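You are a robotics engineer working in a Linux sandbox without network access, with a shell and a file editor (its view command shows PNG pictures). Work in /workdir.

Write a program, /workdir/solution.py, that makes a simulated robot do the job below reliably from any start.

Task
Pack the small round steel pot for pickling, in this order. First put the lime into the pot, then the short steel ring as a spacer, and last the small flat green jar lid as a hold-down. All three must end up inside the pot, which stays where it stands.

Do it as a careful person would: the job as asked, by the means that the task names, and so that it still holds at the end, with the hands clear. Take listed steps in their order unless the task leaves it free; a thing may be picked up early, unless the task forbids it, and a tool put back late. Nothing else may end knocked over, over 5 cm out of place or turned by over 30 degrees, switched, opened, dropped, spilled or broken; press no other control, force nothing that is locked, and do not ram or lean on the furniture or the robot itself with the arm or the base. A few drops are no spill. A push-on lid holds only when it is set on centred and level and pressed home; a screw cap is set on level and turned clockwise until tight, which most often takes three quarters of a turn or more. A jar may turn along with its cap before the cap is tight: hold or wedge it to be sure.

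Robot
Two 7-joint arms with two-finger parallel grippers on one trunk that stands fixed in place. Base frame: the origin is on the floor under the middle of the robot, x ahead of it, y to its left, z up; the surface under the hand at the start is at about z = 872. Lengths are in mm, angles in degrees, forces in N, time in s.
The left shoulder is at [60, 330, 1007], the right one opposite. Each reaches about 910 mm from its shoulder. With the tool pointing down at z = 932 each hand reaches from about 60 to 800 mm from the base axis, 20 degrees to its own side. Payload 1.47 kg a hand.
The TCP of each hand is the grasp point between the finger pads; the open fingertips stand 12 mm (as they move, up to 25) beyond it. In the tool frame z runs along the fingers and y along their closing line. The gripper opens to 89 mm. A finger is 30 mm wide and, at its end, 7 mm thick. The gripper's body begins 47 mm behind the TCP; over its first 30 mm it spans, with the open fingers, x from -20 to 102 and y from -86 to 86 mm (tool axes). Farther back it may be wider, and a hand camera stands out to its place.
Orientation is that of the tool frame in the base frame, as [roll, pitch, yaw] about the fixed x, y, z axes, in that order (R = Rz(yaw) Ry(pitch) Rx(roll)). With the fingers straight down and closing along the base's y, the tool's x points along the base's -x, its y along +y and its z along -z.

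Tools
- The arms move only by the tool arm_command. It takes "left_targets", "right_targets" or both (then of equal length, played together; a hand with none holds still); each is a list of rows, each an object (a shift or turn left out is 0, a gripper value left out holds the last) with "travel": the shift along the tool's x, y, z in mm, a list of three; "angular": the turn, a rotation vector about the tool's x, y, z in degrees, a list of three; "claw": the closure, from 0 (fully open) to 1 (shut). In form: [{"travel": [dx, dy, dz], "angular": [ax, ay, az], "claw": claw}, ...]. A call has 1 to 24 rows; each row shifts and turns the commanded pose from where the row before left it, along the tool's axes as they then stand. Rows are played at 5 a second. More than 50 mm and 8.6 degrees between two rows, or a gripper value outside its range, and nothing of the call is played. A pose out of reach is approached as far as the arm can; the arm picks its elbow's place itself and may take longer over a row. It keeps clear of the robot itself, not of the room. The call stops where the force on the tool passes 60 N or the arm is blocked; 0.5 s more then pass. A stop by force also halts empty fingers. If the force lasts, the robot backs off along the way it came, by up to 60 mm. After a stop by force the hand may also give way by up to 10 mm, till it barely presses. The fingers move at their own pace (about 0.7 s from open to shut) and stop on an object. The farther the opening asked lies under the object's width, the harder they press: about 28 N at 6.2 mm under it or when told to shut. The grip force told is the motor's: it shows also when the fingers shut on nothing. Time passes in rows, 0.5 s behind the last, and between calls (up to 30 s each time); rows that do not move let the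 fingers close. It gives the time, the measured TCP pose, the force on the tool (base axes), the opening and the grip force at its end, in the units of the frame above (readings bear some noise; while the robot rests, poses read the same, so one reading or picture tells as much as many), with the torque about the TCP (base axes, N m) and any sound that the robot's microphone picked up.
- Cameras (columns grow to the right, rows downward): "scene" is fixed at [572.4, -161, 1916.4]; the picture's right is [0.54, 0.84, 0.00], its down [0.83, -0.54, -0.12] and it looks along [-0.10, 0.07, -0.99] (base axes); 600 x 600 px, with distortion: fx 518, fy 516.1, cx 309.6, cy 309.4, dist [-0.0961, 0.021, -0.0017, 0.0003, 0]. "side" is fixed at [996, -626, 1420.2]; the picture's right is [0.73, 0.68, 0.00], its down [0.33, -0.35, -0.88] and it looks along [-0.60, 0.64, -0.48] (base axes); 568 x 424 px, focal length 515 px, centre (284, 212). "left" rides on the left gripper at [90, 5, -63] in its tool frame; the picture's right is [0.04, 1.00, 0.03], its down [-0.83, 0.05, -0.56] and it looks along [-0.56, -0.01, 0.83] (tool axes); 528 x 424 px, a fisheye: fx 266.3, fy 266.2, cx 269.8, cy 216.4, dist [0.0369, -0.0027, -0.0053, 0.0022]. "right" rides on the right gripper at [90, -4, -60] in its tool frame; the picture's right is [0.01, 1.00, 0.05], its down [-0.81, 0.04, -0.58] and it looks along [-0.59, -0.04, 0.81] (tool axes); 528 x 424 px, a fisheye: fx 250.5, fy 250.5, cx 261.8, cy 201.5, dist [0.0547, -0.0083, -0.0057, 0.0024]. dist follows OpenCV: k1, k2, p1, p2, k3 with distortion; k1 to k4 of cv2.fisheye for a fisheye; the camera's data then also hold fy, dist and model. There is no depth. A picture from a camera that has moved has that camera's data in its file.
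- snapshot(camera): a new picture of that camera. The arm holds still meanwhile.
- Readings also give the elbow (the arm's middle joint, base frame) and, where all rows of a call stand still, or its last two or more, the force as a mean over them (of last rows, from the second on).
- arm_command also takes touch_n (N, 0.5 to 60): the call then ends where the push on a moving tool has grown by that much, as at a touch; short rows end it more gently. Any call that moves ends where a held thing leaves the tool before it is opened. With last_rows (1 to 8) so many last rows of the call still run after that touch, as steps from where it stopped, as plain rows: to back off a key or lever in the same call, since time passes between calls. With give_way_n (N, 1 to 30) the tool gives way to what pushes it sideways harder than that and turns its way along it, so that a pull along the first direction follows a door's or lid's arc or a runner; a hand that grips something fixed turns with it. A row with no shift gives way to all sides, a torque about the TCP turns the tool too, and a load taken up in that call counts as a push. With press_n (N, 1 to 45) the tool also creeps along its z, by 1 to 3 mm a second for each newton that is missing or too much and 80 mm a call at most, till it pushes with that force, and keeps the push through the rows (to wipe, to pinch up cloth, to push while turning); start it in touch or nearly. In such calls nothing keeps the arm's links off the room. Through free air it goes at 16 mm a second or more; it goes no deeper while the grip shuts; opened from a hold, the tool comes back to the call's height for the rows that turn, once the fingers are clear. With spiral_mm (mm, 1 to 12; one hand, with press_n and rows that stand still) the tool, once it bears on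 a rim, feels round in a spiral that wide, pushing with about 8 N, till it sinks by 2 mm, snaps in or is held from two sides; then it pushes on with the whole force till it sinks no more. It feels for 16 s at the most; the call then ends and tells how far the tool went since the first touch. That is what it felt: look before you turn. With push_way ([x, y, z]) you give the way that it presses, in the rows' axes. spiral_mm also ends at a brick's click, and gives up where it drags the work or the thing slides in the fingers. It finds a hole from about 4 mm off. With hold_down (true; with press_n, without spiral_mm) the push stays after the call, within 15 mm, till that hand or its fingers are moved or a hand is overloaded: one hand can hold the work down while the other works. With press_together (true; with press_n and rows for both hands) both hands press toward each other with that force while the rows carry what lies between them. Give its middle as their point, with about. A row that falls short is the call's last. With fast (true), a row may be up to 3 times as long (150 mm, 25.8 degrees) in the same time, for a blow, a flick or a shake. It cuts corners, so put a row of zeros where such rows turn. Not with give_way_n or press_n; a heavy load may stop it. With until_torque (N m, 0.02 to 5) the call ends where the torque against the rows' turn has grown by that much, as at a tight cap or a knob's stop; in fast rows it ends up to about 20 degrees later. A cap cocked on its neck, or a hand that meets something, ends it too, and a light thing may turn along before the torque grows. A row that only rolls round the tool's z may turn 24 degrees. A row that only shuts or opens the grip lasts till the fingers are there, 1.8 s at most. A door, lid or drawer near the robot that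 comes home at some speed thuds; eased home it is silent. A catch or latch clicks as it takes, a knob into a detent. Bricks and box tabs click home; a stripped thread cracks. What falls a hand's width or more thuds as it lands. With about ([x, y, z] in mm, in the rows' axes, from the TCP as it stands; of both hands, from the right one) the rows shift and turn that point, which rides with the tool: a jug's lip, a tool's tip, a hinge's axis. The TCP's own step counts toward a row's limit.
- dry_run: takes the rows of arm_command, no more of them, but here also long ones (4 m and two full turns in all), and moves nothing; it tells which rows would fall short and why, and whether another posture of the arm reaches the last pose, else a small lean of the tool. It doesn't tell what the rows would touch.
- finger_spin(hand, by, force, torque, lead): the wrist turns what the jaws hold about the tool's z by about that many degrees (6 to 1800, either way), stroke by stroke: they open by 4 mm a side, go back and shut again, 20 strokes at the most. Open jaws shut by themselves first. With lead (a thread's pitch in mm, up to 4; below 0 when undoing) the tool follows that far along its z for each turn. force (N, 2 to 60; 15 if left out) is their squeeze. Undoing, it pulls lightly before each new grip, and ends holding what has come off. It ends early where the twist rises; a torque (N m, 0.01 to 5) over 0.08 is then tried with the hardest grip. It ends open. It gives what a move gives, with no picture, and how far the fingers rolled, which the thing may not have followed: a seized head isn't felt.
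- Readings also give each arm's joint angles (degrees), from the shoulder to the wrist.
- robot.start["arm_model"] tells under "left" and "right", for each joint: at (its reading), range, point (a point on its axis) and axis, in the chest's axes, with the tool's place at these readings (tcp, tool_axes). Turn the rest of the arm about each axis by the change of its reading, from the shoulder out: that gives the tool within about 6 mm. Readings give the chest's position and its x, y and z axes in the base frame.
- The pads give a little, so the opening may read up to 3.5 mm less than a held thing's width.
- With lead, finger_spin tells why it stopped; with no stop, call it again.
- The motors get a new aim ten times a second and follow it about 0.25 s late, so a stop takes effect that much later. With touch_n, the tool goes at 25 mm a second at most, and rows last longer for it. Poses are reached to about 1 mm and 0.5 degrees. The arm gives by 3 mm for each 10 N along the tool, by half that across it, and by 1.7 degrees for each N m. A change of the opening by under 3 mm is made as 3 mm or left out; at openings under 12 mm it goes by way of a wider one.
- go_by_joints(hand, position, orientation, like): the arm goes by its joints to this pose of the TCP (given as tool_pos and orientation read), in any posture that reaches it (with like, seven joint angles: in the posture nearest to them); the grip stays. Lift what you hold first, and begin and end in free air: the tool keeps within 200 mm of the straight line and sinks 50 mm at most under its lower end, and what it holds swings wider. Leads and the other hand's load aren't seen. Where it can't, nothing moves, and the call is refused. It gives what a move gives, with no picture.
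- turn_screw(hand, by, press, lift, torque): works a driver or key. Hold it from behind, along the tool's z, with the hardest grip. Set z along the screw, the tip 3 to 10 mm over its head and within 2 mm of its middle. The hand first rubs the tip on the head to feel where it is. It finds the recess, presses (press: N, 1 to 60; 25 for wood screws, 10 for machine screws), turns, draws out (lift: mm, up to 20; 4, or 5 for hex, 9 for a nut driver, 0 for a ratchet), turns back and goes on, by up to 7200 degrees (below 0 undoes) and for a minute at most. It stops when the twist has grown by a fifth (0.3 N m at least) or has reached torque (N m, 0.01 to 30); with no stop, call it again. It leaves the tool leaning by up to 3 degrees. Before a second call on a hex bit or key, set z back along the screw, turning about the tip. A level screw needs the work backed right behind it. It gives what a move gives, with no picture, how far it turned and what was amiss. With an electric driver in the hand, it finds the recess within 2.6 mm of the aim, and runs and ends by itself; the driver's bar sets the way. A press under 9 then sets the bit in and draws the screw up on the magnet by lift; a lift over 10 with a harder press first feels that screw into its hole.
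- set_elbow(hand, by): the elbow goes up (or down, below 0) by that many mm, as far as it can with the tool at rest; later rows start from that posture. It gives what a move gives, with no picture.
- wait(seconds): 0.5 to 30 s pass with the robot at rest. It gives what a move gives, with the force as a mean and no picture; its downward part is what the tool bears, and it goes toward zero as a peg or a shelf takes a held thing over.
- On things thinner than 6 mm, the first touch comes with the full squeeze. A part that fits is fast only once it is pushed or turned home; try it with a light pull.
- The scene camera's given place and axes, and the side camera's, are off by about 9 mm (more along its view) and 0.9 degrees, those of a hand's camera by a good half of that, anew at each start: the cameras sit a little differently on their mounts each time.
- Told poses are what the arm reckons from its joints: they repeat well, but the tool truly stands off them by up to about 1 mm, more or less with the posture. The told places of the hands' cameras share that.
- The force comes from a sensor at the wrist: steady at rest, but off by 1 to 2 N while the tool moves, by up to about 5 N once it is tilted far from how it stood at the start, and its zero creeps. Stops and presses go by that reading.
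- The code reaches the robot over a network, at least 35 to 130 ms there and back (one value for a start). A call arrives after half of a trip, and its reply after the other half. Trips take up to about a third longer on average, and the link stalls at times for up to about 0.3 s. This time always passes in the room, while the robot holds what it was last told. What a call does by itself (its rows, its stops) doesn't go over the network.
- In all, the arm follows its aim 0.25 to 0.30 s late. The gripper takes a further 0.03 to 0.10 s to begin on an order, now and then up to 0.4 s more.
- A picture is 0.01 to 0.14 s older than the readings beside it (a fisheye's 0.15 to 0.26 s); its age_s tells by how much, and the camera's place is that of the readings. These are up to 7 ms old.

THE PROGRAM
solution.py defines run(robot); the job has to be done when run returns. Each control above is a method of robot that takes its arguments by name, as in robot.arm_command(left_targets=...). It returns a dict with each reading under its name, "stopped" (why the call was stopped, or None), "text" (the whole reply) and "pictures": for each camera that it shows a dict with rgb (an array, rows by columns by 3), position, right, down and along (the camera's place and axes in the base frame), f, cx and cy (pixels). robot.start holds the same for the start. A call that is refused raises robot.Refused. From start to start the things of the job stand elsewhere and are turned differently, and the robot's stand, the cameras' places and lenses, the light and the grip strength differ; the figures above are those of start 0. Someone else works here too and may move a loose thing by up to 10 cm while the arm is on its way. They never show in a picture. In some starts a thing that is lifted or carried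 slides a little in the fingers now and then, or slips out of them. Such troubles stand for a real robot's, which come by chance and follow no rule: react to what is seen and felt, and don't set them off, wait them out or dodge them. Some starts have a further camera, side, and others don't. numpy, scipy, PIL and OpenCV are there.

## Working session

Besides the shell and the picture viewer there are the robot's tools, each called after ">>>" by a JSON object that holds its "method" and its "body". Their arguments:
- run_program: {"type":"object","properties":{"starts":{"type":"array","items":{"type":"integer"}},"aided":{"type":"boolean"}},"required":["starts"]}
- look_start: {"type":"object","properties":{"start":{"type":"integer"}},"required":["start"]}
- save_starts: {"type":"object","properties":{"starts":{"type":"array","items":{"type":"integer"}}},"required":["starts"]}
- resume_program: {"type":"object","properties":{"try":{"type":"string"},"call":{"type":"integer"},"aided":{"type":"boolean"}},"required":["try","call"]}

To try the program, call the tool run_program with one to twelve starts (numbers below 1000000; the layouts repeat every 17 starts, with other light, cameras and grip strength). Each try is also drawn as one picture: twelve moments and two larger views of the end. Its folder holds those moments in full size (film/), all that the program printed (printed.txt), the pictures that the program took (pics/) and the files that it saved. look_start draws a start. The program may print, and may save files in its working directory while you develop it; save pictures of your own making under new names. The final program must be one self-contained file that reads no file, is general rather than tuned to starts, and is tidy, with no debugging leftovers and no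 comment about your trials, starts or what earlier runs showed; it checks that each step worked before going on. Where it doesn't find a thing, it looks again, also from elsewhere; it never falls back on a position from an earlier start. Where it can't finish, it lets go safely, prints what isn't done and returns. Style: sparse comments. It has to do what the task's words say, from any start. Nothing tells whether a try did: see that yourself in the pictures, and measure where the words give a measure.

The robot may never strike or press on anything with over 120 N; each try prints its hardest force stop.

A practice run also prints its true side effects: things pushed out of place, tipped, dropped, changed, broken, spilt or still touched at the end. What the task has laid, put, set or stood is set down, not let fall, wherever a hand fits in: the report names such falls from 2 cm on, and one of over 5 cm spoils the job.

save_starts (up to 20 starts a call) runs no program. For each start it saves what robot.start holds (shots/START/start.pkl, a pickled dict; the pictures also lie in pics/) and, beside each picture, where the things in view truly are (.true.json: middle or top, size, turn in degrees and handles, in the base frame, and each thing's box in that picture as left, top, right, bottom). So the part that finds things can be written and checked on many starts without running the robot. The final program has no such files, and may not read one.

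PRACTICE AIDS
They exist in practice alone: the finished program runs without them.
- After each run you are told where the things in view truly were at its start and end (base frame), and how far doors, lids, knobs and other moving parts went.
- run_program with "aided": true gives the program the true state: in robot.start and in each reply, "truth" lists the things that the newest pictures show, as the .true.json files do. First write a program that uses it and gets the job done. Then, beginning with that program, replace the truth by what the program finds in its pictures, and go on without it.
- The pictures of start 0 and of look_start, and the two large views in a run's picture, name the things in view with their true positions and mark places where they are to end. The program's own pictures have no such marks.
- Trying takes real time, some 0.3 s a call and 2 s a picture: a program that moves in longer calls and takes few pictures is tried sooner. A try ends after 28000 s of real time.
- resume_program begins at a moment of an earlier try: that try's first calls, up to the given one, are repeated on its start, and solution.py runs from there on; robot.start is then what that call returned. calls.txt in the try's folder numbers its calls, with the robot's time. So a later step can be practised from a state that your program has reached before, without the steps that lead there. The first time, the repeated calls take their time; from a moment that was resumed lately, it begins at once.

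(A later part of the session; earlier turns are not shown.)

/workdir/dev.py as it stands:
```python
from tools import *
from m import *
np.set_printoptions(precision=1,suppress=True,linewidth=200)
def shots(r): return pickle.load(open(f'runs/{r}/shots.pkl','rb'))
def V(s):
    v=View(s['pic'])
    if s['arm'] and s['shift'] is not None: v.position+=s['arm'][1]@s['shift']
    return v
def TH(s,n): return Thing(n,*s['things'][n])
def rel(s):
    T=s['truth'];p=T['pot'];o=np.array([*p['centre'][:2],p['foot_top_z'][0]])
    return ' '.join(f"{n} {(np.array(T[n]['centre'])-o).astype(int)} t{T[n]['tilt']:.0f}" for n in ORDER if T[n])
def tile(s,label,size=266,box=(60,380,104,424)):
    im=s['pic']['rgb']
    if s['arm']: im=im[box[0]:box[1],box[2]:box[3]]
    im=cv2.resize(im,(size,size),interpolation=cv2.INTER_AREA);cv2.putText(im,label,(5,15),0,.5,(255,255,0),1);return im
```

```bash
cd /workdir && cat mk.sh && wc -l parts/* && cat parts/a_head.py parts/b_see.py
```

```text
cat parts/a_head.py parts/b_see.py parts/c_arm.py parts/d_plan.py parts/e_job.py > m.py
if [ "$1" = final ]; then grep -v '^ *LOG(' m.py > solution.py; else cat m.py parts/x_log.py > solution.py; fi
python3 -c "import solution"
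   52 parts/a_head.py
  302 parts/b_see.py
  165 parts/c_arm.py
  113 parts/d_plan.py
  353 parts/e_job.py
   82 parts/x_aided.py
   27 parts/x_log.py
   34 parts/x_pre.py
 1128 total
"""Pack the pot: first the lime, then the steel ring, last the jar lid. Units: mm, degrees, N."""
from dataclasses import dataclass, replace
from heapq import nlargest
from itertools import islice, product
from operator import itemgetter

import cv2
import numpy as np
from scipy import ndimage
from scipy.optimize import least_squares
from scipy.spatial.transform import Rotation

ORDER = ("lime", "ring", "lid")
UP = np.array([0.0, 0.0, 1.0])
FULL_OPENING = 88.9


class Setback(Exception):
    """A step did not work; it may be tried again."""


@dataclass
class Thing:
    """A round thing: the middle of its top circle (of the lime, its centre) and its radius."""
    name: str
    at: np.ndarray
    radius: float
    outline: np.ndarray = None
    lime_offset: tuple = (0.0, 0.0, 0.0)

    @property
    def top(self):
        return self.at[2] + (self.radius if self.name == "lime" else 0.0)


def unit(heading):
    a = np.radians(heading)
    return np.stack([np.cos(a), np.sin(a), np.zeros_like(a)], -1)


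def bearing(v):
    return np.degrees(np.arctan2(v[1], v[0]))


def wrap(angle):
    return (angle + 180.0) % 360.0 - 180.0


def apart(a, b):
    return np.linalg.norm((np.asarray(a) - b)[..., :2], axis=-1)


# ---------------------------------------------------------------- seeing

@dataclass
class Kind:
    """How a thing shows: across its top circle `layer` rises outward, by about `rise` a mm or more."""
    layer: str
    rise: float
    radii: tuple
    heights: tuple
    outer: float = 1.0  # the thing's radius over that of the circle that is seen
    faintest: float = 0.4  # the least circle score from afar


KINDS = {"lime": Kind("plain", 0.03, (17, 32), (15, 30)),
         "pot": Kind("light", 0.08, (33, 52), (62, 120)),
         "ring": Kind("light", 0.012, (21, 35), (24, 40), outer=1.045, faintest=0.85),
         "lid": Kind("plain", 0.03, (21, 35), (3, 21), outer=1.18)}

# Straight stretches of a finger's outline as its hand's camera sees it: from, to, outward.
# x is the tool's, y counts outward from the pad and z from the fingertip.
FINGER_EDGES = [((-15, 0, -34), (-15, 0, -7), (-1, -1, 0)),
                ((-11, 0, -2.8), (11, 0, -2.8), (0, -1, 1)),
                ((15, 2.7, -1.9), (15, 5.3, -1.9), (1, 0, 1)),
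                ((16, 6, -13), (16, 6, -5), (1, 1, 0))]


class View:
    """A picture with its camera, and layers that don't depend on its brightness and colour cast."""

    def __init__(self, picture):
        self.position = np.array(picture["position"], float)
        self.axes = np.array([picture["right"], picture["down"], picture["along"]], float)
        self.focal = np.array([picture["f"], picture.get("fy", picture["f"])])
        self.centre = np.array([picture["cx"], picture["cy"]])
        self.fisheye = picture.get("model") == "fisheye"
        self.dist = picture.get("dist", np.zeros(5))
        rgb = np.asarray(picture["rgb"], np.float32)
        self.grey = rgb.mean(2)
        self.light = np.log(self.grey + 8)
        red, green, blue = np.moveaxis(np.log(cv2.GaussianBlur(rgb, (0, 0), 0.7) + 8), 2, 0)
        bright = self.grey >= np.median(self.grey)
        self.green = green - red - np.median((green - red)[bright])
        self.yellow = red - blue - np.median((red - blue)[bright])
        self.plain = -self.green

    def project(self, points):
        x, y, z = np.moveaxis((points - self.position) @ self.axes.T, -1, 0)
        k = self.dist
        if self.fisheye:
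            off = np.hypot(x, y) + 1e-9
            t = np.arctan2(off, z)
            scale = t * (1 + k[0] * t ** 2 + k[1] * t ** 4 + k[2] * t ** 6 + k[3] * t ** 8) / off
            x, y, ahead = x * scale, y * scale, t < 1.05
        else:
            x, y = x / np.maximum(z, 1), y / np.maximum(z, 1)
            rr = x * x + y * y
            scale = 1 + k[0] * rr + k[1] * rr ** 2 + k[4] * rr ** 3
            x, y, ahead = (x * scale + 2 * k[2] * x * y + k[3] * (rr + 2 * x * x),
                           y * scale + 2 * k[3] * x * y + k[2] * (rr + 2 * y * y), rr < 1.2)
        return np.where(ahead[..., None], np.stack([x, y], -1) * self.focal + self.centre, -9.0)

    def sees(self, points):
        pixels = self.project(points)
        return ((pixels > 1) & (pixels < np.array(self.grey.shape[::-1]) - 2)).all(-1)

    def sample(self, layer, points):
        columns, rows = np.moveaxis(self.project(points), -1, 0)
        return ndimage.map_coordinates(getattr(self, layer), [rows, columns], order=1, mode="nearest")

    def edges(self, layer, points, normals, span):
        """Where the layer rises most steeply along each normal, and how steeply."""
        steps = np.arange(-span, span + 0.01, 0.1)
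        profiles = self.sample(layer, points[:, None] + steps[:, None] * normals[:, None])
        rise = ndimage.gaussian_filter1d(profiles, 3.5, order=1, mode="nearest") * 10
        return points + steps[rise.argmax(1), None] * normals, rise.max(1) * self.sees(points)

    def onto(self, points, height):
        """Follow the sight lines through the points to another height."""
        sight = points - self.position
        return self.position + sight * (height - self.position[2]) / sight[..., 2:]


def level_grid(middle, half, step):
    ticks = np.arange(-(half // step), half // step + 1) * step
    return middle + np.stack(np.meshgrid(ticks, ticks, [0.0], indexing="ij"), -1)[:, :, 0]


def camera_shift(shots):
    """How far a hand's camera is off its told place (tool axes), from the outline of the fingers."""
    samples = []
    for view, pos, turn, opening in shots:
        points, normals, ways = [], [], []
        for (a, b, outward), side in product(FINGER_EDGES, ([1, 1, 1], [1, -1, 1])):
            points += list((np.linspace(a, b, 10) + [0, opening / 2, tip_reach(opening)]) * side)
            normals += [np.multiply(outward, side) / np.sqrt(2)] * 10
            ways += [np.subtract(b, a) * side] * 10
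        samples.append((view, turn, pos + points @ turn.T, normals @ turn.T, ways @ turn.T))

    shifts = np.array(list(product(np.arange(-13.0, 13.1), repeat=3)))
    score = 0.0
    for view, turn, points, normals, _ in samples:
        at = points - (shifts @ turn.T)[:, None]
        rise = view.sample("light", at + 0.8 * normals) - view.sample("light", at - 0.8 * normals)
        score = score + np.tanh(3 * rise).mean(1) / len(samples)
    if score.max() < 0.35:
        return None
    shift = shifts[score.argmax()]

    rows, wanted = [], []
    for view, turn, points, normals, ways in samples:
        seen, rise = view.edges("grey", points - turn @ shift, normals, 1.8)
        across = np.cross(seen - view.position, ways)
        across /= np.linalg.norm(across, axis=1, keepdims=True)
        clear = rise > 0.4 * np.median(rise)
        rows += list((across @ turn)[clear])
        wanted += list(((points - seen) * across).sum(1)[clear])
    return least_squares(lambda s: np.array(rows) @ s - wanted, shift, loss="cauchy", f_scale=0.25).x


def circle_scores(views, kind, grid, radii):
    """For each grid point, how well the views agree on a circle round it (up to 1), and its radius."""
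    step = grid[1, 0, 0] - grid[0, 0, 0]
    slopes = np.zeros((2, *grid.shape[:2]), np.float32)
    for view in views:
        slope = np.array(np.gradient(ndimage.gaussian_filter(view.sample(kind.layer, grid), 0.8), step))
        slope *= ndimage.binary_erosion(view.sees(grid), iterations=3)
        slopes += slope / np.sqrt((slope ** 2).sum(0) + kind.rise ** 2) / len(views)
    scores = []
    for radius in radii:
        offsets = level_grid(np.zeros(3), radius + 2 * step, step)
        length = np.linalg.norm(offsets, axis=2) + 1e-9
        weight = np.clip(1 - abs(length - radius) / step, 0, None)
        kernel = offsets * (weight / weight.sum() / length)[..., None]
        scores.append(sum(cv2.filter2D(slopes[i], -1, kernel[..., i].astype(np.float32),
                                       borderType=cv2.BORDER_CONSTANT) for i in (0, 1)))
    return np.max(scores, 0), np.asarray(radii)[np.argmax(scores, 0)]


def best_circle(views, name, near, within, heights, radii):
    """The best level circle near a place, as (score, thing)."""
    kind, best = KINDS[name], (-1.0, None)
    for height in heights:
        grid = level_grid(np.array([*near[:2], height]), within + max(radii) + 6, 1.0)
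        score, radius = circle_scores(views, kind, grid, radii)
        score[apart(grid, near) > within] = -1
        i = np.unravel_index(score.argmax(), score.shape)
        if score[i] > best[0]:
            best = score[i], Thing(name, grid[i], radius[i] * kind.outer)
    return best


def known_circle(view, thing, within, lifts=(0.0,)):
    """Find a measured thing again in one view, as (score, thing)."""
    radius = thing.radius / KINDS[thing.name].outer
    return best_circle([view], thing.name, thing.at, within, thing.top + np.array(lifts), [radius])


def refine_circle(views, thing):
    """Fit the top circle to its edges in all the views."""
    kind = KINDS[thing.name]
    normals = unit(np.arange(0, 360, 4.0))
    circle = np.array([*thing.at, thing.radius / kind.outer])

    def misses(values):
        x, y, z, radius = values
        return np.concatenate([apart(view.onto(points, z), [x, y, z]) - radius for view, points in seen])

    for span in (3.0, 1.6):
        seen = []
        for view in views:
            points, rise = view.edges(kind.layer, circle[:3] + circle[3] * normals, normals, span)
            seen.append((view, points[rise >= 0.3 * np.percentile(rise, 75)]))
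        circle = least_squares(misses, circle, loss="cauchy", f_scale=0.3).x
    return Thing(thing.name, circle[:3], circle[3] * kind.outer)


def green_blobs(view, grid):
    """Whole, compact green patches on the grid, as (name, points); the lid's has a pale middle."""
    step = grid[1, 0, 0] - grid[0, 0, 0]
    seen = view.sees(grid)
    green = ndimage.binary_opening((view.sample("green", grid) > 0.14) & seen)
    filled = ndimage.binary_fill_holes(green)
    border = ~ndimage.binary_erosion(seen, iterations=2)
    labels, _ = ndimage.label(filled)
    blobs = []
    for label, box in enumerate(ndimage.find_objects(labels), 1):
        patch = labels[box] == label
        points = grid[box][patch]
        if len(points) * step ** 2 < 300 or border[box][patch].any():
            continue
        narrow, wide = 2 * np.sqrt(np.linalg.eigvalsh(np.cov(points[:, :2].T)))
        if len(points) * step ** 2 < 0.9 * np.pi * narrow * wide or wide > 1.9 * narrow:
            continue
        if green[box][patch].mean() < 0.87:
            blobs.append(("lid", points))
        elif np.median(view.sample("green", points) + view.sample("yellow", points)) > 0.5:
            blobs.append(("lime", points))
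    return blobs


def blob_radius(points):
    """The radius of a ball whose shadow on a level plane these points are."""
    return 2 * np.sqrt(np.linalg.eigvalsh(np.cov(points[:, :2].T)).prod() ** 0.5)


def matched_blobs(first, second, grid, tolerance):
    """Green things that two views agree on, placed where their sight lines cross."""
    things = []
    for (name, a), (other, b) in product(green_blobs(first, grid), green_blobs(second, grid)):
        sights = np.array([a.mean(0) - first.position, b.mean(0) - second.position])
        shares = np.linalg.lstsq(sights.T * [1, -1], second.position - first.position, rcond=None)[0]
        ends = [first.position, second.position] + shares[:, None] * sights
        radii = shares * [blob_radius(a), blob_radius(b)]
        if name == "lime":
            radii *= np.sqrt(abs(sights[:, 2]) / np.linalg.norm(sights, axis=1))
        low, high = KINDS[name].radii
        if name == other and np.linalg.norm(ends[0] - ends[1]) < tolerance and low < radii.min() \
                and radii.max() < min(high, 1.3 * radii.min()):
            outline = np.vstack([(a - a.mean(0)) * shares[0], (b - b.mean(0)) * shares[1]])
            things.append(Thing(name, ends.mean(0), radii.mean(), outline))
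    return things


def disc(thing, inner, outer):
    """Points on the thing's level between two multiples of its radius."""
    radii = np.sqrt(np.linspace(inner ** 2, outer ** 2, 8)) * thing.radius
    return (thing.at + radii[:, None, None] * unit(np.arange(0, 360, 8.0))).reshape(-1, 3)


def looks_right(view, thing):
    """Whether the colours within a circle suit the thing that it is taken for."""
    inside = view.sample("light", disc(thing, 0.1, 0.9)) - np.median(view.sample("light", disc(thing, 1.7, 2.2)))
    dark, middling, bright = np.percentile(inside, [10, 50, 90])
    band = np.median(view.sample("green", disc(thing, 0.55, 0.75)))
    if thing.name == "pot":
        return dark < -0.8 and bright - dark > 0.7
    if thing.name == "ring":
        return -1.2 < middling < -0.12 and bright - dark < 0.9 and abs(band) < 0.1
    return band > 0.1 and np.median(view.sample("green", disc(thing, 0.1, 0.35))) < 0.6 * band


def candidates(view, name, middle, half, counter):
    """Places on the counter where one view may show the thing, the likeliest first."""
    kind = KINDS[name]
    grid = level_grid(np.array([*middle[:2], counter + np.mean(kind.heights)]), half, 2.0)
    if name == "lime":
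        limes = [Thing(name, points.mean(0), blob_radius(points))
                 for found, points in green_blobs(view, grid) if found == name]
        return sorted((t for t in limes if 14 < t.radius < 42), key=lambda t: apart(t.at, middle))
    score, radius = circle_scores([view], kind, grid, np.arange(*kind.radii, 2.0))
    ranked = []
    for i in zip(*np.nonzero((score == ndimage.maximum_filter(score, 21)) & (score > kind.faintest))):
        thing = Thing(name, grid[i], radius[i] * kind.outer)
        around = view.sample("light", disc(thing, 1.7, 2.2))
        unlike_counter = abs(np.median(around) - np.percentile(view.light, 65))
        uneven = np.subtract(*np.percentile(around, [80, 35]))
        rank = score[i] - 0.3 * unlike_counter - 0.5 * uneven - (apart(thing.at, middle) / 900) ** 2
        if rank > 0.1 and looks_right(view, thing):
            ranked.append((rank, thing))
    return [thing for _, thing in sorted(ranked, key=lambda entry: -entry[0])]


def greenest_spot(views, pot):
    """How green the pot's inside is at best, and where: a lime is brighter than its mirror images."""
    grid = level_grid(pot.at - 1.2 * pot.radius * UP, pot.radius, 1.0)
    green = 0.0
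    for view in views:
        through_mouth = apart(view.onto(grid, pot.top), pot.at) < 0.95 * pot.radius
        shine = view.sample("grey", grid) / np.percentile(view.grey, 65)
        green = green + through_mouth * shine * np.clip(view.sample("green", grid) - 0.15, 0, 0.3) / len(views)
    green = ndimage.gaussian_filter(green, 8)
    return green.max(), grid.reshape(-1, 3)[green.argmax()]


def mouth_pattern(views, pot):
    """What shows in the pot's mouth, for comparing one look with the next."""
    cells = level_grid(np.zeros(3), 40, 1.0)
    grid, mouth = pot.at + cells * pot.radius / 40, apart(cells, 0) < 34
    return np.concatenate([ndimage.gaussian_filter(view.sample("light", grid), 1.2)[mouth]
                           - np.median(view.sample("light", disc(pot, 1.7, 2.2))) for view in views])


class BareCounter:
    """How far each place is from the counter's edges, the sink and things that are not part of the job."""

    def __init__(self, view, middle, counter, things):
        self.grid = level_grid(np.array([*middle[:2], counter]), 600, 2.0)
        slope = sum(ndimage.gaussian_gradient_magnitude(view.sample(layer, self.grid), 1.2) / 2
                    for layer in ("light", "green"))
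        busy = (slope > 0.032) | ~view.sees(self.grid)
        for thing in things:
            for place in (thing.at, view.onto(thing.at, counter)):
                busy &= apart(self.grid, place) > 1.4 * thing.radius + 14
        labels, _ = ndimage.label(busy, np.ones((3, 3)))
        busy &= np.bincount(labels.ravel())[labels] > 20
        self.distance = 2 * ndimage.distance_transform_edt(~busy)

    def room(self, points):
        cells = (np.atleast_2d(points) - self.grid[0, 0])[:, :2] / 2
        return ndimage.map_coordinates(self.distance, cells.T, order=1)
```

```bash
cd /workdir && cat parts/c_arm.py parts/d_plan.py
```

```text
# ---------------------------------------------------------------- the arms

def axes(angles):
    """Tool axes for (heading, tilt, spin): the fingers lean from straight down toward the heading."""
    heading, tilt, spin = angles
    return Rotation.from_euler("ZYZ", [heading, -tilt, spin], degrees=True).as_matrix() * [1, -1, -1]


def tip_reach(opening):
    """How far the fingertips stand beyond the TCP; they swing on 55 mm links."""
    return np.sqrt(55.0 ** 2 - (opening / 2 - 9.0) ** 2) - 29.9


def box_points(xs, ys, zs, step=12):
    ticks = [np.linspace(a, b, int(np.ceil(abs(b - a) / step)) + 1) for a, b in (xs, ys, zs)]
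    return np.stack(np.meshgrid(*ticks), -1).reshape(-1, 3)


def finger_points(opening, step=12):
    y, z = opening / 2, tip_reach(opening)
    one = np.vstack([box_points((-15, 15), (y, y + 7), (z - 40, z), step),
                     box_points((-8, 8), (y, y + 13), (z - 40, z - 11), step),
                     box_points((-13, 13), (y, y + 20), (z - 56, z - 42)),
                     box_points((-8, 8), (y, y + 33), (z - 70, z - 55)),
                     box_points((-8, 8), (y, 50 + 0.8 * y), (-85, z - 72))])
    return np.vstack([one, one * [1, -1, 1]])


HAND_POINTS = np.vstack([box_points((-24, 30), (-52, 52), (-80, -47)),
                         box_points((-33, 35), (-50, 50), (-150, -80)),
                         box_points((-58, -33), (-20, 20), (-122, -84)),
                         box_points((72, 108), (-20, 20), (-92, -47)),
                         box_points((35, 72), (-8, 8), (-130, -85)),
                         box_points((-39, 39), (-25, 25), (-285, -150)),
                         box_points((-25, 25), (-45, 45), (-285, -150))])


def gap(points, thing):
    """Distance of each point from an upright thing; the pot bulges below its rim."""
    below = thing.top - points[:, 2]
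    radius = thing.radius + 2.0
    if thing.name == "pot":
        radius = radius + 0.3 * thing.radius * (1 - (1 - np.clip(below / thing.radius, 0, 1)) ** 2)
    beside = apart(points, thing.at) - radius
    return np.where(below < 0, np.hypot(np.maximum(beside, 0), below), np.maximum(beside, -below))


class Arm:
    def __init__(self, robot, side):
        self.robot, self.side = robot, side
        model = robot.start["arm_model"][side]
        shoulder, elbow, wrist = np.array(model["point"])[[1, 3, 5]]
        self.shoulder = shoulder @ np.array(robot.start["chest axes"]) + robot.start["chest position"]
        self.upper, self.fore = np.linalg.norm(elbow - shoulder), np.linalg.norm(wrist - elbow)
        hand = np.array(model["tcp"]) - wrist
        self.hand_along = abs(hand @ model["axis"][6])
        self.hand_across = np.sqrt(hand @ hand - self.hand_along ** 2)
        self.read(robot.start)
        out = self.heading_to(self.pos)
        self.angles = np.array([out + wrap(bearing(self.axes[:, 0]) - out), 0.0, 0.0])
        self.asked = self.opening
        self.camera_shift = None

    def read(self, reply):
        self.pos = np.array(reply[self.side + "_tool_pos"], float)
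        self.axes = Rotation.from_euler("xyz", reply[self.side + "_orientation"], degrees=True).as_matrix()
        self.opening = reply[self.side + "_opening"]
        self.squeeze = reply[self.side + "_grasp_force"]

    def heading_to(self, point):
        return bearing(point - self.shoulder)

    def wrist(self, pos, angles):
        z = axes(angles)[:, 2]
        back = pos - self.hand_along * z
        inward = self.shoulder - back
        inward -= (inward @ z) * z
        return back + self.hand_across * inward / np.linalg.norm(inward)

    def reaches(self, pos, angles, spare=5.0):
        return np.linalg.norm(self.wrist(pos, angles) - self.shoulder) < self.upper + self.fore - spare

    def clearance(self, pos, angles, opening, things, counter):
        """Least distance of the hand and forearm from the things and, fingers apart, from the counter."""
        turn = axes(angles)
        wrist = self.wrist(pos, angles)
        span = np.linalg.norm(wrist - self.shoulder)
        out = (wrist - self.shoulder) / span
        along = min((span ** 2 + self.upper ** 2 - self.fore ** 2) / (2 * span), self.upper)
        elbow = self.shoulder + along * out + 0.8 * np.sqrt(self.upper ** 2 - along ** 2) * UP
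        across = np.cross(out, turn[:, 2])
        across /= np.linalg.norm(across)
        forearm = np.array([wrist + t * (elbow - wrist) + s * across
                            for t, s in product(np.linspace(0, 0.8, 9), (-65, -30, 0, 30, 65))])
        body = pos + HAND_POINTS @ turn.T
        hand = np.vstack([body, pos + finger_points(opening) @ turn.T])
        gaps = [body[:, 2].min() - counter, forearm[:, 2].min() - 45 - counter]
        for thing in things:
            gaps += [gap(hand, thing).min(), gap(forearm, thing).min() - 45]
        return min(gaps)

    def leaned(self, pos, angles, spare=3.0):
        """The same angles with as much more tilt as the reach needs."""
        heading, tilt, spin = angles
        while tilt < 85 and not self.reaches(pos, (heading, tilt, spin), spare):
            tilt += 0.5
        return np.array([heading, tilt, spin], float)

    def play(self, rows, **options):
        for i in range(0, len(rows), 24):
            reply = self.robot.arm_command(**{self.side + "_targets": rows[i:i + 24]}, **options)
            self.read(reply)
            if reply["stopped"]:
                return reply["stopped"]
        return None

    def go(self, pos, angles=None, step=36.0, settle=False, **options):
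        """Move along a straight line; returns why the move stopped early, or None."""
        angles = self.angles if angles is None else np.array(angles, float)
        start, first = self.pos, self.angles
        count = int(np.ceil(max(np.linalg.norm(pos - start) / step, np.abs(angles - first).sum() / 7, 1)))
        shares = np.arange(1, count + 1) / count
        if step > 10 and count > 1:
            shares = np.sort(np.append(shares, [0.3 / count, 1 - 0.3 / count]))
        rows, at, turn = [], self.pos, self.axes
        for share in shares:
            to = start + share * (pos - start)
            aim = axes(self.leaned(to, first + share * (angles - first)))
            swing = Rotation.from_matrix(turn.T @ aim).as_rotvec(degrees=True)
            parts = int(np.linalg.norm(swing) // 8.4) + 1
            for _ in range(parts):
                rows.append({"travel": (turn.T @ (to - at) / parts).tolist(), "angular": (swing / parts).tolist()})
                turn = turn @ Rotation.from_rotvec(swing / parts, degrees=True).as_matrix()
            at = to
        stopped = self.play(rows + [{"travel": [0, 0, 0]}] * (2 if settle else 0), **options)
        way = np.linalg.norm(pos - start)
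        done = min(np.linalg.norm(self.pos - start) / way, 1.0) if stopped and way > 1 else 1.0
        self.angles = self.leaned(self.pos, first + done * (angles - first))
        return stopped

    def set_opening(self, *openings):
        openings = np.clip(openings, 0, FULL_OPENING).tolist()
        self.asked = openings[-1]
        self.play([{"claw": 1 - opening / FULL_OPENING} for opening in openings])

    def pinch(self, least, force=2.5):
        """Shut in the smallest steps, so as not to crush; False if nothing is met down to `least`."""
        while self.squeeze < force:
            if self.asked < least:
                return False
            if self.squeeze < 2.5:
                self.set_opening(self.asked - 3.05)
            else:  # the jaws make no step under 3 mm, so a finer one goes by way of a step back
                self.set_opening(self.asked + 3.05, self.asked - 1.3)
        return self.opening > 2.5

    def follow(self, places, **options):
        steps = np.diff(np.vstack([self.pos, places]), axis=0) @ self.axes
        return self.play([{"travel": step.tolist()} for step in steps], **options)

    def lowest_point(self):
        points = self.pos + finger_points(self.opening) @ self.axes.T
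        return points[points[:, 2].argmin()]


# ---------------------------------------------------------------- planning

@dataclass
class Grasp:
    """The lime is taken round its middle, the ring by the wall on one side, the lid by its edge."""
    arm: Arm
    thing: Thing
    angles: tuple
    side: int
    merit: float = 0.0

    @property
    def opening(self):
        across = 2 * self.thing.radius
        return min({"lime": across + 28, "ring": 26, "lid": across + 17}[self.thing.name], FULL_OPENING)

    def pos(self, counter):
        thing, turn = self.thing, axes(self.angles)
        if thing.name == "lime":
            return thing.at - 0.2 * thing.radius * UP - turn @ [0, 0, tip_reach(1.8 * thing.radius) - 4]
        bite, width, level = (16, 8, thing.top - 16) if thing.name == "ring" else (3, 2 * thing.radius, counter + 1)
        tilt = np.radians(self.angles[1] + 0.01)
        behind = (min(bite / np.tan(tilt), 30 * np.cos(tilt)) - bite * np.tan(tilt)) / 2
        pad_corner = [*thing.at[:2], level] - behind * unit(self.angles[0])
        return pad_corner - turn @ [-15, self.side * (thing.radius - 3), tip_reach(width)]


def spare_width(lime, heading):
    """How much wider the lime is across this heading than where it is narrowest."""
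    widths = np.ptp(lime.outline @ unit(heading + 90 + np.arange(0, 180, 5.0)).T, axis=0)
    return widths[0] - widths.min()


def toward_lime(pot, heading, side):
    """The ring goes in off centre, away from the finger outside it: how far the lime lies that way."""
    return -side * (unit(heading + 90) @ pot.lime_offset)


def best_grasp(arm, thing, pot, others, counter, turns=range(-80, 81, 10)):
    """The clearest, most upright grasp, or None. The load stays level, so the tilt must suit the pot too."""
    out, best = arm.heading_to(thing.at), None
    least = arm.leaned(pot.at + 40 * UP, (arm.heading_to(pot.at), 0, 0), 8)[1]
    for turn, side in product(turns, (1, -1) if thing.name == "ring" else (0,)):
        grasps = (Grasp(arm, thing, (out + turn, tilt, 0), side) for tilt in np.arange(least, 63, 2.0))
        in_reach = (grasp for grasp in grasps if arm.reaches(grasp.pos(counter), grasp.angles, 7))
        for grasp in islice(in_reach, 0, 9, 4):
            clear = arm.clearance(grasp.pos(counter), grasp.angles, grasp.opening, others, counter)
            grasp.merit = min(clear, 22) - 0.3 * grasp.angles[1] - 0.03 * abs(turn) - apart(thing.at, arm.shoulder) / 200
            grasp.merit += 0.8 * toward_lime(pot, arm.heading_to(pot.at), side)
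            if thing.outline is not None:
                grasp.merit -= 2 * spare_width(thing, out + turn)
            if clear > 7 and (best is None or grasp.merit > best.merit):
                best = grasp
    return best


def best_slide(arm, lid, pot, others, counter, bare):
    """Where shut fingers can press on the lid and draw it to a better place: (pos, angles, shift) or None."""
    out = arm.heading_to(lid.at)
    shifts = []
    for length, heading in product(range(40, 191, 25), range(0, 360, 15)):
        track = np.linspace(lid.at, lid.at + length * unit(heading), 9)[1:]
        if bare.room(track).min() > lid.radius + 10 and all(gap(track, t).min() > lid.radius for t in others):
            grasp = best_grasp(arm, replace(lid, at=track[-1]), pot, others, counter, (-30, 0, 30))
            if grasp:
                shifts.append((grasp.merit - 0.05 * length, track[-1] - lid.at))
    presses = []
    fingers = finger_points(0)
    least = arm.leaned(lid.at - 30 * unit(out), (out, 16, 0))[1]
    for turn, spin, aside in product(range(-60, 61, 5), range(-90, 91, 30), (-0.65, 0, 0.65)):
        for tilt in np.arange(least, 72):
            angles = (out + turn, tilt, spin)
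            tips = fingers @ axes(angles).T
            pos = lid.at + aside * lid.radius * unit(out + 90) - tips[tips[:, 2] < tips[:, 2].min() + 0.1].mean(0)
            if arm.reaches(pos, angles, 4):
                cost = 0.1 * tilt + 0.03 * abs(spin) + 4 * abs(aside)
                presses.append((min(arm.clearance(pos, angles, 0, others, counter), 22) - cost, cost, pos, angles))
                break
    best, most = None, -np.inf
    for (_, cost, pos, angles), (worth, shift) in product(nlargest(8, presses, itemgetter(0)),
                                                          nlargest(25, shifts, itemgetter(0))):
        clear = min(arm.clearance(pos + share * shift, angles, 0, others, counter) for share in np.linspace(0, 1, 7))
        merit = 2 * min(clear, 22) - cost + worth
        if clear > 4 and merit > most and arm.reaches(pos + shift, angles, 4):
            best, most = (pos, angles, shift), merit
    return best


def angles_over(pot, grasp):
    """How the hand stands as it lowers its load into the pot."""
    arm, over = grasp.arm, pot.at + 40 * UP
    out = arm.heading_to(pot.at)
    turns = [turn for turn in range(-80, 81, 10) if turn == 0 or arm.reaches(over, (out + turn, grasp.angles[1], 0), 12)]
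    return out + max(turns, key=lambda t: toward_lime(pot, out + t, grasp.side) - 0.02 * abs(t)), grasp.angles[1], 0


def way_into(pot, angles, opening, load):
    """TCP places down into the pot for as far as the hand and its load (points about the TCP) fit its mouth."""
    points = np.vstack([np.vstack([finger_points(opening, 4), HAND_POINTS]) @ axes(angles).T, load])
    centred = pot.at - [*load[:, :2].mean(0), points[:, 2].min() - 12]
    asides = level_grid(np.zeros(3), 16, 1.0).reshape(-1, 3)
    way = []
    for depth in np.arange(0, 1.9 * pot.radius, 1.75):
        pos = centred - depth * UP
        inside = pos + points[pos[2] + points[:, 2] < pot.top + 1.5]
        room = 0.93 * pot.radius - apart(asides[:, None] + inside, pot.at).max(1, initial=0)
        i = (np.minimum(room, 4) - 0.1 * np.linalg.norm(asides, axis=1)).argmax()
        if room[i] < 0:
            break
        way.append(pos + asides[i])
    return np.array(way)
```

```bash
cd /workdir && cat parts/e_job.py parts/x_log.py; cat rep.py; ls
```

```text
# ---------------------------------------------------------------- the job

@dataclass
class Load:
    grasp: Grasp
    taken_at: np.ndarray
    in_hand: np.ndarray

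    @property
    def thing(self):
        return replace(self.grasp.thing, at=self.grasp.arm.pos + self.grasp.arm.axes @ self.in_hand)

    def is_held(self):
        """Feel for the load; a grip that has gone slack is taken up."""
        return self.grasp.arm.pinch(1.4 * self.grasp.thing.radius)


class Packer:
    def __init__(self, robot):
        self.robot = robot
        self.arms = [Arm(robot, side) for side in ("left", "right")]
        self.middle = np.array([600.0, 0.0, 0.0])
        self.counter = min(arm.pos[2] for arm in self.arms) - 320  # a first guess, soon measured
        self.counter_known = False
        self.things = {}
        self.packed = []
        self.scene_shift = None
        self.bare = None
        self.pot_seen_by, self.pot_views = None, []
        self.load = None
        self.before = None

    # -------- moving

    def safe_height(self):
        return self.things["pot"].top + 70 if "pot" in self.things else self.counter + 170

    def move(self, arm, pos, angles=None, **options):
        stopped = arm.go(pos, angles, **options)
        if stopped and self.load and "left the tool" in stopped:
            self.check_hold()
            stopped = arm.go(pos, angles, **options)
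        if stopped or np.linalg.norm(arm.pos - pos) > 8:
            raise Setback(stopped or f"the {arm.side} arm fell short")

    def rise(self, arm, step=36.0):
        if arm.pos[2] < self.safe_height() - 8:
            self.move(arm, np.array([*arm.pos[:2], self.safe_height()]), step=step)

    def park(self, arm):
        side = np.sign(arm.shoulder[1])
        pos = np.array([300, 420 * side, self.counter + 380])
        if apart(arm.pos, pos) > 20:
            self.rise(arm)
            self.move(arm, pos, (30 * side, 0, 0))

    def travel(self, arm, pos, angles):
        for other in self.arms:
            if other is not arm:
                self.park(other)
        step = 24.0 if self.load else 36.0
        self.rise(arm, step)
        if pos[2] < self.safe_height() - 8:
            self.move(arm, np.array([*pos[:2], self.safe_height()]), angles, step=step)
            self.move(arm, pos, angles, step=5, settle=True, touch_n=5)
        else:
            self.move(arm, pos, angles, step=step, settle=True)

    def nearest_arm(self, *places):
        return min(self.arms, key=lambda arm: max(apart(place, arm.shoulder) for place in places))

    # -------- finding

    def look(self, camera):
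        return View(self.robot.snapshot(camera=camera)["pictures"][camera])

    def look_by_hand(self, arm):
        view = self.look(arm.side)
        if arm.camera_shift is not None:
            view.position += arm.axes @ arm.camera_shift
        return view

    def look_at(self, arm, place, distance, aside):
        for tilt in range(28, 81, 2):
            angles = (arm.heading_to(place), tilt, 0)
            pos = place - axes(angles) @ [90 - 0.57 * distance, aside, 0.82 * distance - 62]
            if arm.reaches(pos, angles, 15):
                break
        self.travel(arm, pos, angles)
        return self.look_by_hand(arm)

    def in_reach(self, view, name):
        return [thing for thing in candidates(view, name, self.middle, 550, self.counter)
                if apart(thing.at, self.nearest_arm(thing.at).shoulder) < 1000
                and (name == "pot" or "pot" not in self.things or apart(thing.at, self.things["pot"].at) > 55)]

    def survey(self):
        """With the arms out of the way, note roughly where the loose things stand now."""
        for arm in self.arms:
            self.park(arm)
        view = self.look("scene")
        if self.scene_shift is None and self.pot_views:
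            pot = self.things["pot"]
            score, seen = known_circle(view, pot, 60)
            self.scene_shift = pot.at - seen.at if score > 0.35 else None
        if self.scene_shift is not None:
            view.position += self.scene_shift
            pot = self.things["pot"]
            if known_circle(view, pot, 8)[0] < 0.5:
                self.things["pot"] = known_circle(view, pot, 130)[1]
                self.pot_seen_by = None
        for name in ("pot", *ORDER):
            if name not in self.packed and not (name == "pot" and self.pot_views):
                last = self.things.get(name)
                seen = [t for t in self.in_reach(view, name) if last is None or apart(t.at, last.at) < 150]
                if seen:
                    self.things[name] = seen[0]
        self.bare = BareCounter(view, self.middle, self.counter, self.things.values())
        return view

    def overviews(self):
        yield self.survey()
        if "side" in self.robot.start["pictures"]:
            yield self.look("side")
        for offset in ([0, 150, 0], [150, -150, 0], [-100, -150, 0]):
            place = self.middle + offset + self.counter * UP
            yield self.look_at(self.nearest_arm(place), place, 400, 0)

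    def leads(self, name):
        """Where a thing may be: where it was last seen, then what one camera after another suggests."""
        if name in self.things:
            yield self.things[name].at
        for view in self.overviews():
            yield from (thing.at for thing in self.in_reach(view, name)[:2])

    def inspect(self, name, near, arm):
        """Measure a thing from two sides with a hand's camera; None if it isn't there."""
        if arm.asked < 88:
            arm.set_opening(FULL_OPENING)
        distance = (180 if name == "pot" else 300) if self.counter_known else 380
        shots = [(self.look_at(arm, near, distance, aside * distance), arm.pos, arm.axes, arm.opening)
                 for aside in (-0.24, 0.24)]
        views, kind = [shot[0] for shot in shots], KINDS[name]
        if name == "lime":
            limes = [t for t in matched_blobs(*views, level_grid(near, 170, 1.0), 8) if t.name == name]
            return min(limes, key=lambda t: apart(t.at, near), default=None)
        shift = camera_shift(shots) if name == "pot" and arm.camera_shift is None else None
        if shift is not None:
            for view, _, turn, _ in shots:
                view.position += turn @ shift
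        heights = self.counter + np.arange(*kind.heights, 3)
        score, thing = best_circle(views, name, near, 60, heights, np.arange(*kind.radii))
        if score < 0.8:
            return None
        if shift is not None:
            arm.camera_shift = shift
        thing = refine_circle(views, thing)
        if name == "pot":
            self.pot_seen_by, self.pot_views = arm, views
            thing.lime_offset = greenest_spot(views, thing)[1] - thing.at
        return thing

    def locate(self, name, arm=None):
        tried = []
        for near in self.leads(name):
            if any(apart(near, place) < 30 for place in tried):
                continue
            tried.append(near)
            looker = arm if arm and apart(near, arm.shoulder) < 950 else self.nearest_arm(near)
            thing = self.inspect(name, near, looker)
            if thing:
                self.things[name] = thing
                if name == "lime" and not self.packed:
                    self.counter, self.counter_known = thing.at[2] - thing.radius, True
                return thing
        raise Setback(f"the {name} was not found")

    def others(self, name):
        return [thing for thing in self.things.values() if thing.name != name]

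    # -------- handling

    def hover(self, arm, thing, pos, angles):
        """Go to just above pos, and make sure that the thing is still there."""
        self.travel(arm, pos + 45 * UP, angles)
        view = self.look_by_hand(arm)
        if thing.name == "lime":
            blobs = green_blobs(view, level_grid(thing.at, 60, 1.0))
            there = any(apart(points.mean(0), thing.at) < 8 for _, points in blobs)
        else:
            there = known_circle(view, thing, 5)[0] > 0.5
        if not there:
            raise Setback(f"the {thing.name} is no longer where it was seen")

    def touch_down(self, arm, pos, level):
        """Lower the hand through pos until the fingers touch, as they should near the level."""
        touched = arm.go(pos + 7 * UP, step=5, touch_n=3.5) or arm.go(pos - 12 * UP, step=1.5, touch_n=2.5)
        found = arm.lowest_point()[2]
        LOG(self, f"touch {found - level:.1f}")
        if not touched or abs(found - level) > 7:
            raise Setback("the fingers did not touch down where expected")
        return found

    def slide(self, arm, lid):
        plan = best_slide(arm, lid, self.things["pot"], self.others("lid"), self.counter, self.bare)
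        if plan is None:
            raise Setback("the lid can be neither gripped nor slid")
        pos, angles, shift = plan
        LOG(self, f"slide {np.array(angles)} {shift}")
        self.hover(arm, lid, pos, angles)
        arm.set_opening(0)
        self.touch_down(arm, pos, lid.top)
        self.move(arm, arm.pos + shift, step=7, press_n=3, push_way=(arm.axes.T @ -UP).tolist())
        self.move(arm, arm.pos + 30 * UP, step=10)
        self.things["lid"] = replace(lid, at=lid.at + shift)

    def pick(self, grasp):
        arm, thing = grasp.arm, grasp.thing
        pos = grasp.pos(self.counter)
        arm.set_opening(grasp.opening)
        self.hover(arm, thing, pos, grasp.angles)
        if thing.name == "lid":
            self.counter = self.touch_down(arm, pos, self.counter)
            self.move(arm, grasp.pos(self.counter))
        else:
            self.move(arm, pos, step=5, touch_n=3.5)
        arm.set_opening(0 if thing.name == "ring" else 2 * thing.radius + 5)
        if not arm.pinch(1.4 * thing.radius, force=8):
            arm.set_opening(grasp.opening)
            raise Setback(f"the grip missed the {thing.name}")
        if thing.name == "lid":
            arm.set_opening(arm.asked - 3.05)
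        LOG(self, f"grip {arm.opening} {arm.squeeze}", arm)
        self.load = Load(grasp, arm.pos, arm.axes.T @ (thing.at - arm.pos))
        self.move(arm, arm.pos + 40 * UP, step=6)
        self.check_hold()

    def check_hold(self):
        if not self.load.is_held():
            raise Setback(f"the {self.load.thing.name} slipped out")

    def put_in(self, grasp):
        arm, name, pot = grasp.arm, grasp.thing.name, self.things["pot"]
        angles = angles_over(pot, grasp)
        self.travel(arm, pot.at + 70 * UP - (50 + 0.9 * angles[1]) * unit(angles[0]), angles)
        self.check_hold()
        view = self.look_by_hand(arm)
        if known_circle(view, pot, 5)[0] < 0.5:
            raise Setback("the pot is no longer where it was seen")
        thing = self.load.thing
        if name == "lid":
            score, thing = known_circle(view, thing, 15, np.arange(-12, 6, 1.5))
            LOG(self, f"held lid {score:.2f} {thing.at - self.load.thing.at}")
            if score < 0.6:
                raise Setback("the lid has turned in the fingers")
        foot = thing.at - (grasp.thing.at[2] - self.counter) * UP - arm.pos
        width = arm.opening
        needed, release = {"lime": (2.2, 3.5), "ring": (5, 7), "lid": (10, 10)}[name]
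        way = way_into(pot, angles, width + needed, foot + thing.radius * unit(np.arange(0, 360, 15.0)))
        self.travel(arm, way[0], angles)
        touched = arm.follow(way[1:], touch_n=3)
        LOG(self, f"{name} in: width {width:.1f} squeeze {arm.squeeze} short {arm.pos[2] - way[-1][2]:.1f} aside {(way[-1] - way[0])[:2]} lime {pot.lime_offset[:2]} tip {pot.top - arm.lowest_point()[2]:.1f} {touched and 'touch'}", arm)
        self.check_hold()
        if touched:
            if arm.pos[2] > way[-1][2] + 6 and arm.pos[2] + foot[2] > pot.top - 8:
                raise Setback(f"the {name} caught on the pot's rim")
            arm.go(arm.pos + 2.5 * UP)
        arm.set_opening(width + release)
        if name == "lime":
            arm.pinch(width - 2)  # wider fingers could jam in the mouth and lift the pot
        self.move(arm, np.array([*arm.pos[:2], way[0][2]]), step=7)
        if name == "ring":
            arm.set_opening(0)
        if arm.pinch(arm.asked + 1):
            raise Setback(f"the {name} stayed in the fingers")
        self.load = None

    def attempt(self, name):
        self.survey()
        if not self.counter_known:
            self.locate("lime")
            self.survey()
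        if not self.pot_views:
            self.locate("pot")
            self.survey()
        thing, pot = self.things.get(name) or self.locate(name), self.things["pot"]
        grasps = [best_grasp(arm, thing, pot, self.others(name), self.counter, (-60, -30, 0, 30, 60))
                  for arm in self.arms]
        grasp = max(filter(None, grasps), key=lambda g: g.merit, default=None)
        arm = grasp.arm if grasp else self.nearest_arm(thing.at, pot.at)
        if self.pot_seen_by is not arm:
            pot = self.locate("pot", arm)
        grasp = best_grasp(arm, self.locate(name, arm), pot, self.others(name), self.counter)
        if grasp is None and name == "lid":
            self.slide(arm, self.things[name])
            grasp = best_grasp(arm, self.locate(name, arm), pot, self.others(name), self.counter)
        if grasp is None:
            raise Setback(f"there is no room to grip the {name}")
        LOG(self, f"{name} {arm.side} turn {grasp.angles[0] - arm.heading_to(grasp.thing.at):.0f} tilt {grasp.angles[1]} merit {grasp.merit:.0f}")
        self.pick(grasp)
        self.before = arm, mouth_pattern(self.pot_views, pot)
        self.put_in(grasp)

    def went_in(self, name):
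        """Whether the pot now shows the lime or, for the other things, something new."""
        if self.before is None:
            return False
        arm, pattern = self.before
        pot = self.locate("pot", arm)
        self.before = None
        if name == "lime":
            return greenest_spot(self.pot_views, pot)[0] > 0.015
        changed = np.mean(abs(mouth_pattern(self.pot_views, pot) - pattern) > 0.25)
        LOG(self, f"changed {changed:.2f}")
        return changed > 0.1

    def recover(self):
        """Set down what is still held, and free the hands."""
        if self.load and self.load.is_held():
            grasp, pos = self.load.grasp, self.load.taken_at
            self.travel(grasp.arm, pos + 30 * UP, grasp.angles)
            grasp.arm.go(pos, step=2, touch_n=3)
            grasp.arm.set_opening(grasp.opening)
            self.before = None
        self.load = None
        for arm in self.arms:
            self.rise(arm, 12)

    def pack(self, name):
        for _ in range(6):
            self.try_to(self.attempt, name)
            self.try_to(self.recover)
            if self.try_to(self.went_in, name):
                self.packed.append(name)
                del self.things[name]
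                return True
        return False

    def try_to(self, step, *arguments):
        try:
            return step(*arguments)
        except (Setback, self.robot.Refused) as setback:
            print("Setback:", setback)
            self.pot_seen_by = None


def run(robot):
    packer = Packer(robot)
    done = all(packer.pack(name) for name in ORDER)
    for arm in packer.arms:
        packer.try_to(packer.park, arm)
    if not done:
        print("Not in the pot:", ", ".join(name for name in ORDER if name not in packer.packed))


import pickle, sys
np.set_printoptions(precision=1, suppress=True)
SHOTS=[];TRUE={}
N={'lime':'lime','pot':'steel grease pot','ring':'biscuit ring','lid':'jar lid'}
def _look(self,camera,tag=None):
    r=self.robot.snapshot(camera=camera);TRUE.update({t['name']:t for t in r.get('truth') or []})
    f=sys._getframe(1);names=[]
    while f: names.append(f.f_code.co_name+(' '+f.f_locals['name'] if f.f_code.co_name=='inspect' else ''));f=f.f_back
    tag=tag or next(n for n in names if not n.startswith(('look','<')))
    a={a.side:a for a in self.arms}.get(camera)
    SHOTS.append(dict(tag=f'{len(self.packed)} {tag}',cam=camera,pic=r['pictures'][camera],truth={k:TRUE.get(v) for k,v in N.items()},arm=a and (a.pos,a.axes,a.opening),shift=a and a.camera_shift,counter=self.counter,things={k:(t.at,t.radius) for k,t in self.things.items()}))
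    return View(r['pictures'][camera])
Packer.look=_look
def LOG(self,text,arm=None):
    print(len(SHOTS),text,file=open('log.txt','a'))
    if arm: _look(self,arm.side,text[:8])
_run=run
def run(robot):
    try: _run(robot)
    finally: pickle.dump(SHOTS,open('shots.pkl','wb'))
_read=Arm.read
def read(self,r):
    _read(self,r)
    print(round(r['t']),self.side[0],self.pos.astype(int),'e',np.array(r[self.side+'_elbow']).astype(int),np.array(r[self.side+'_joint angles']).astype(int),self.opening,self.squeeze,(r.get('stopped') or '')[11:80],file=open('arm.txt','a'))
Arm.read=read
from dev import *
import sys,glob
ims=[]
for r in sorted(glob.glob(f'runs/{sys.argv[1]}_start*'),key=lambda r:int(r.split('start')[1])):
    S=shots(r[5:]);print(r[5:],len(S),rel(S[-1]) if S[-1]['truth']['pot'] else '');ref=None
    for i,s in enumerate(S):
        n=ORDER[min(int(s['tag'][0]),2)];t=s['truth'][n]
        if t and s['arm'] and ('grip' in s['tag'] or 'confirm' in s['tag'] or ' in:' in s['tag']):
            h=s['arm'][1].T@(np.array(t['centre'])-s['arm'][0])
            if 'grip' in s['tag']: ref=h
            elif np.linalg.norm(h-ref)>2.5 or (n!='lime' and t['tilt']>6): print('   ',i,s['tag'],n,'slid',h-ref,t['tilt'])
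    for k in '012':
        P=[s for s in S if s['tag']==k+' inspect pot']
        if P: ims.append(tile(P[-1],r.split('start')[1]+' '+k,176,(100,300,225,425)))
        else: ims.append(np.zeros((176,176,3),np.uint8))
sheet('v/a.png',ims,9)
base.py
dev.py
feas.py
feas2.py
m.py
mk.sh
parts
pics
rep.py
runs
shots
show.py
solution.py
start0
t.py
t2.py
t3.py
t4.py
t5.py
t6.py
tools.py
v
```

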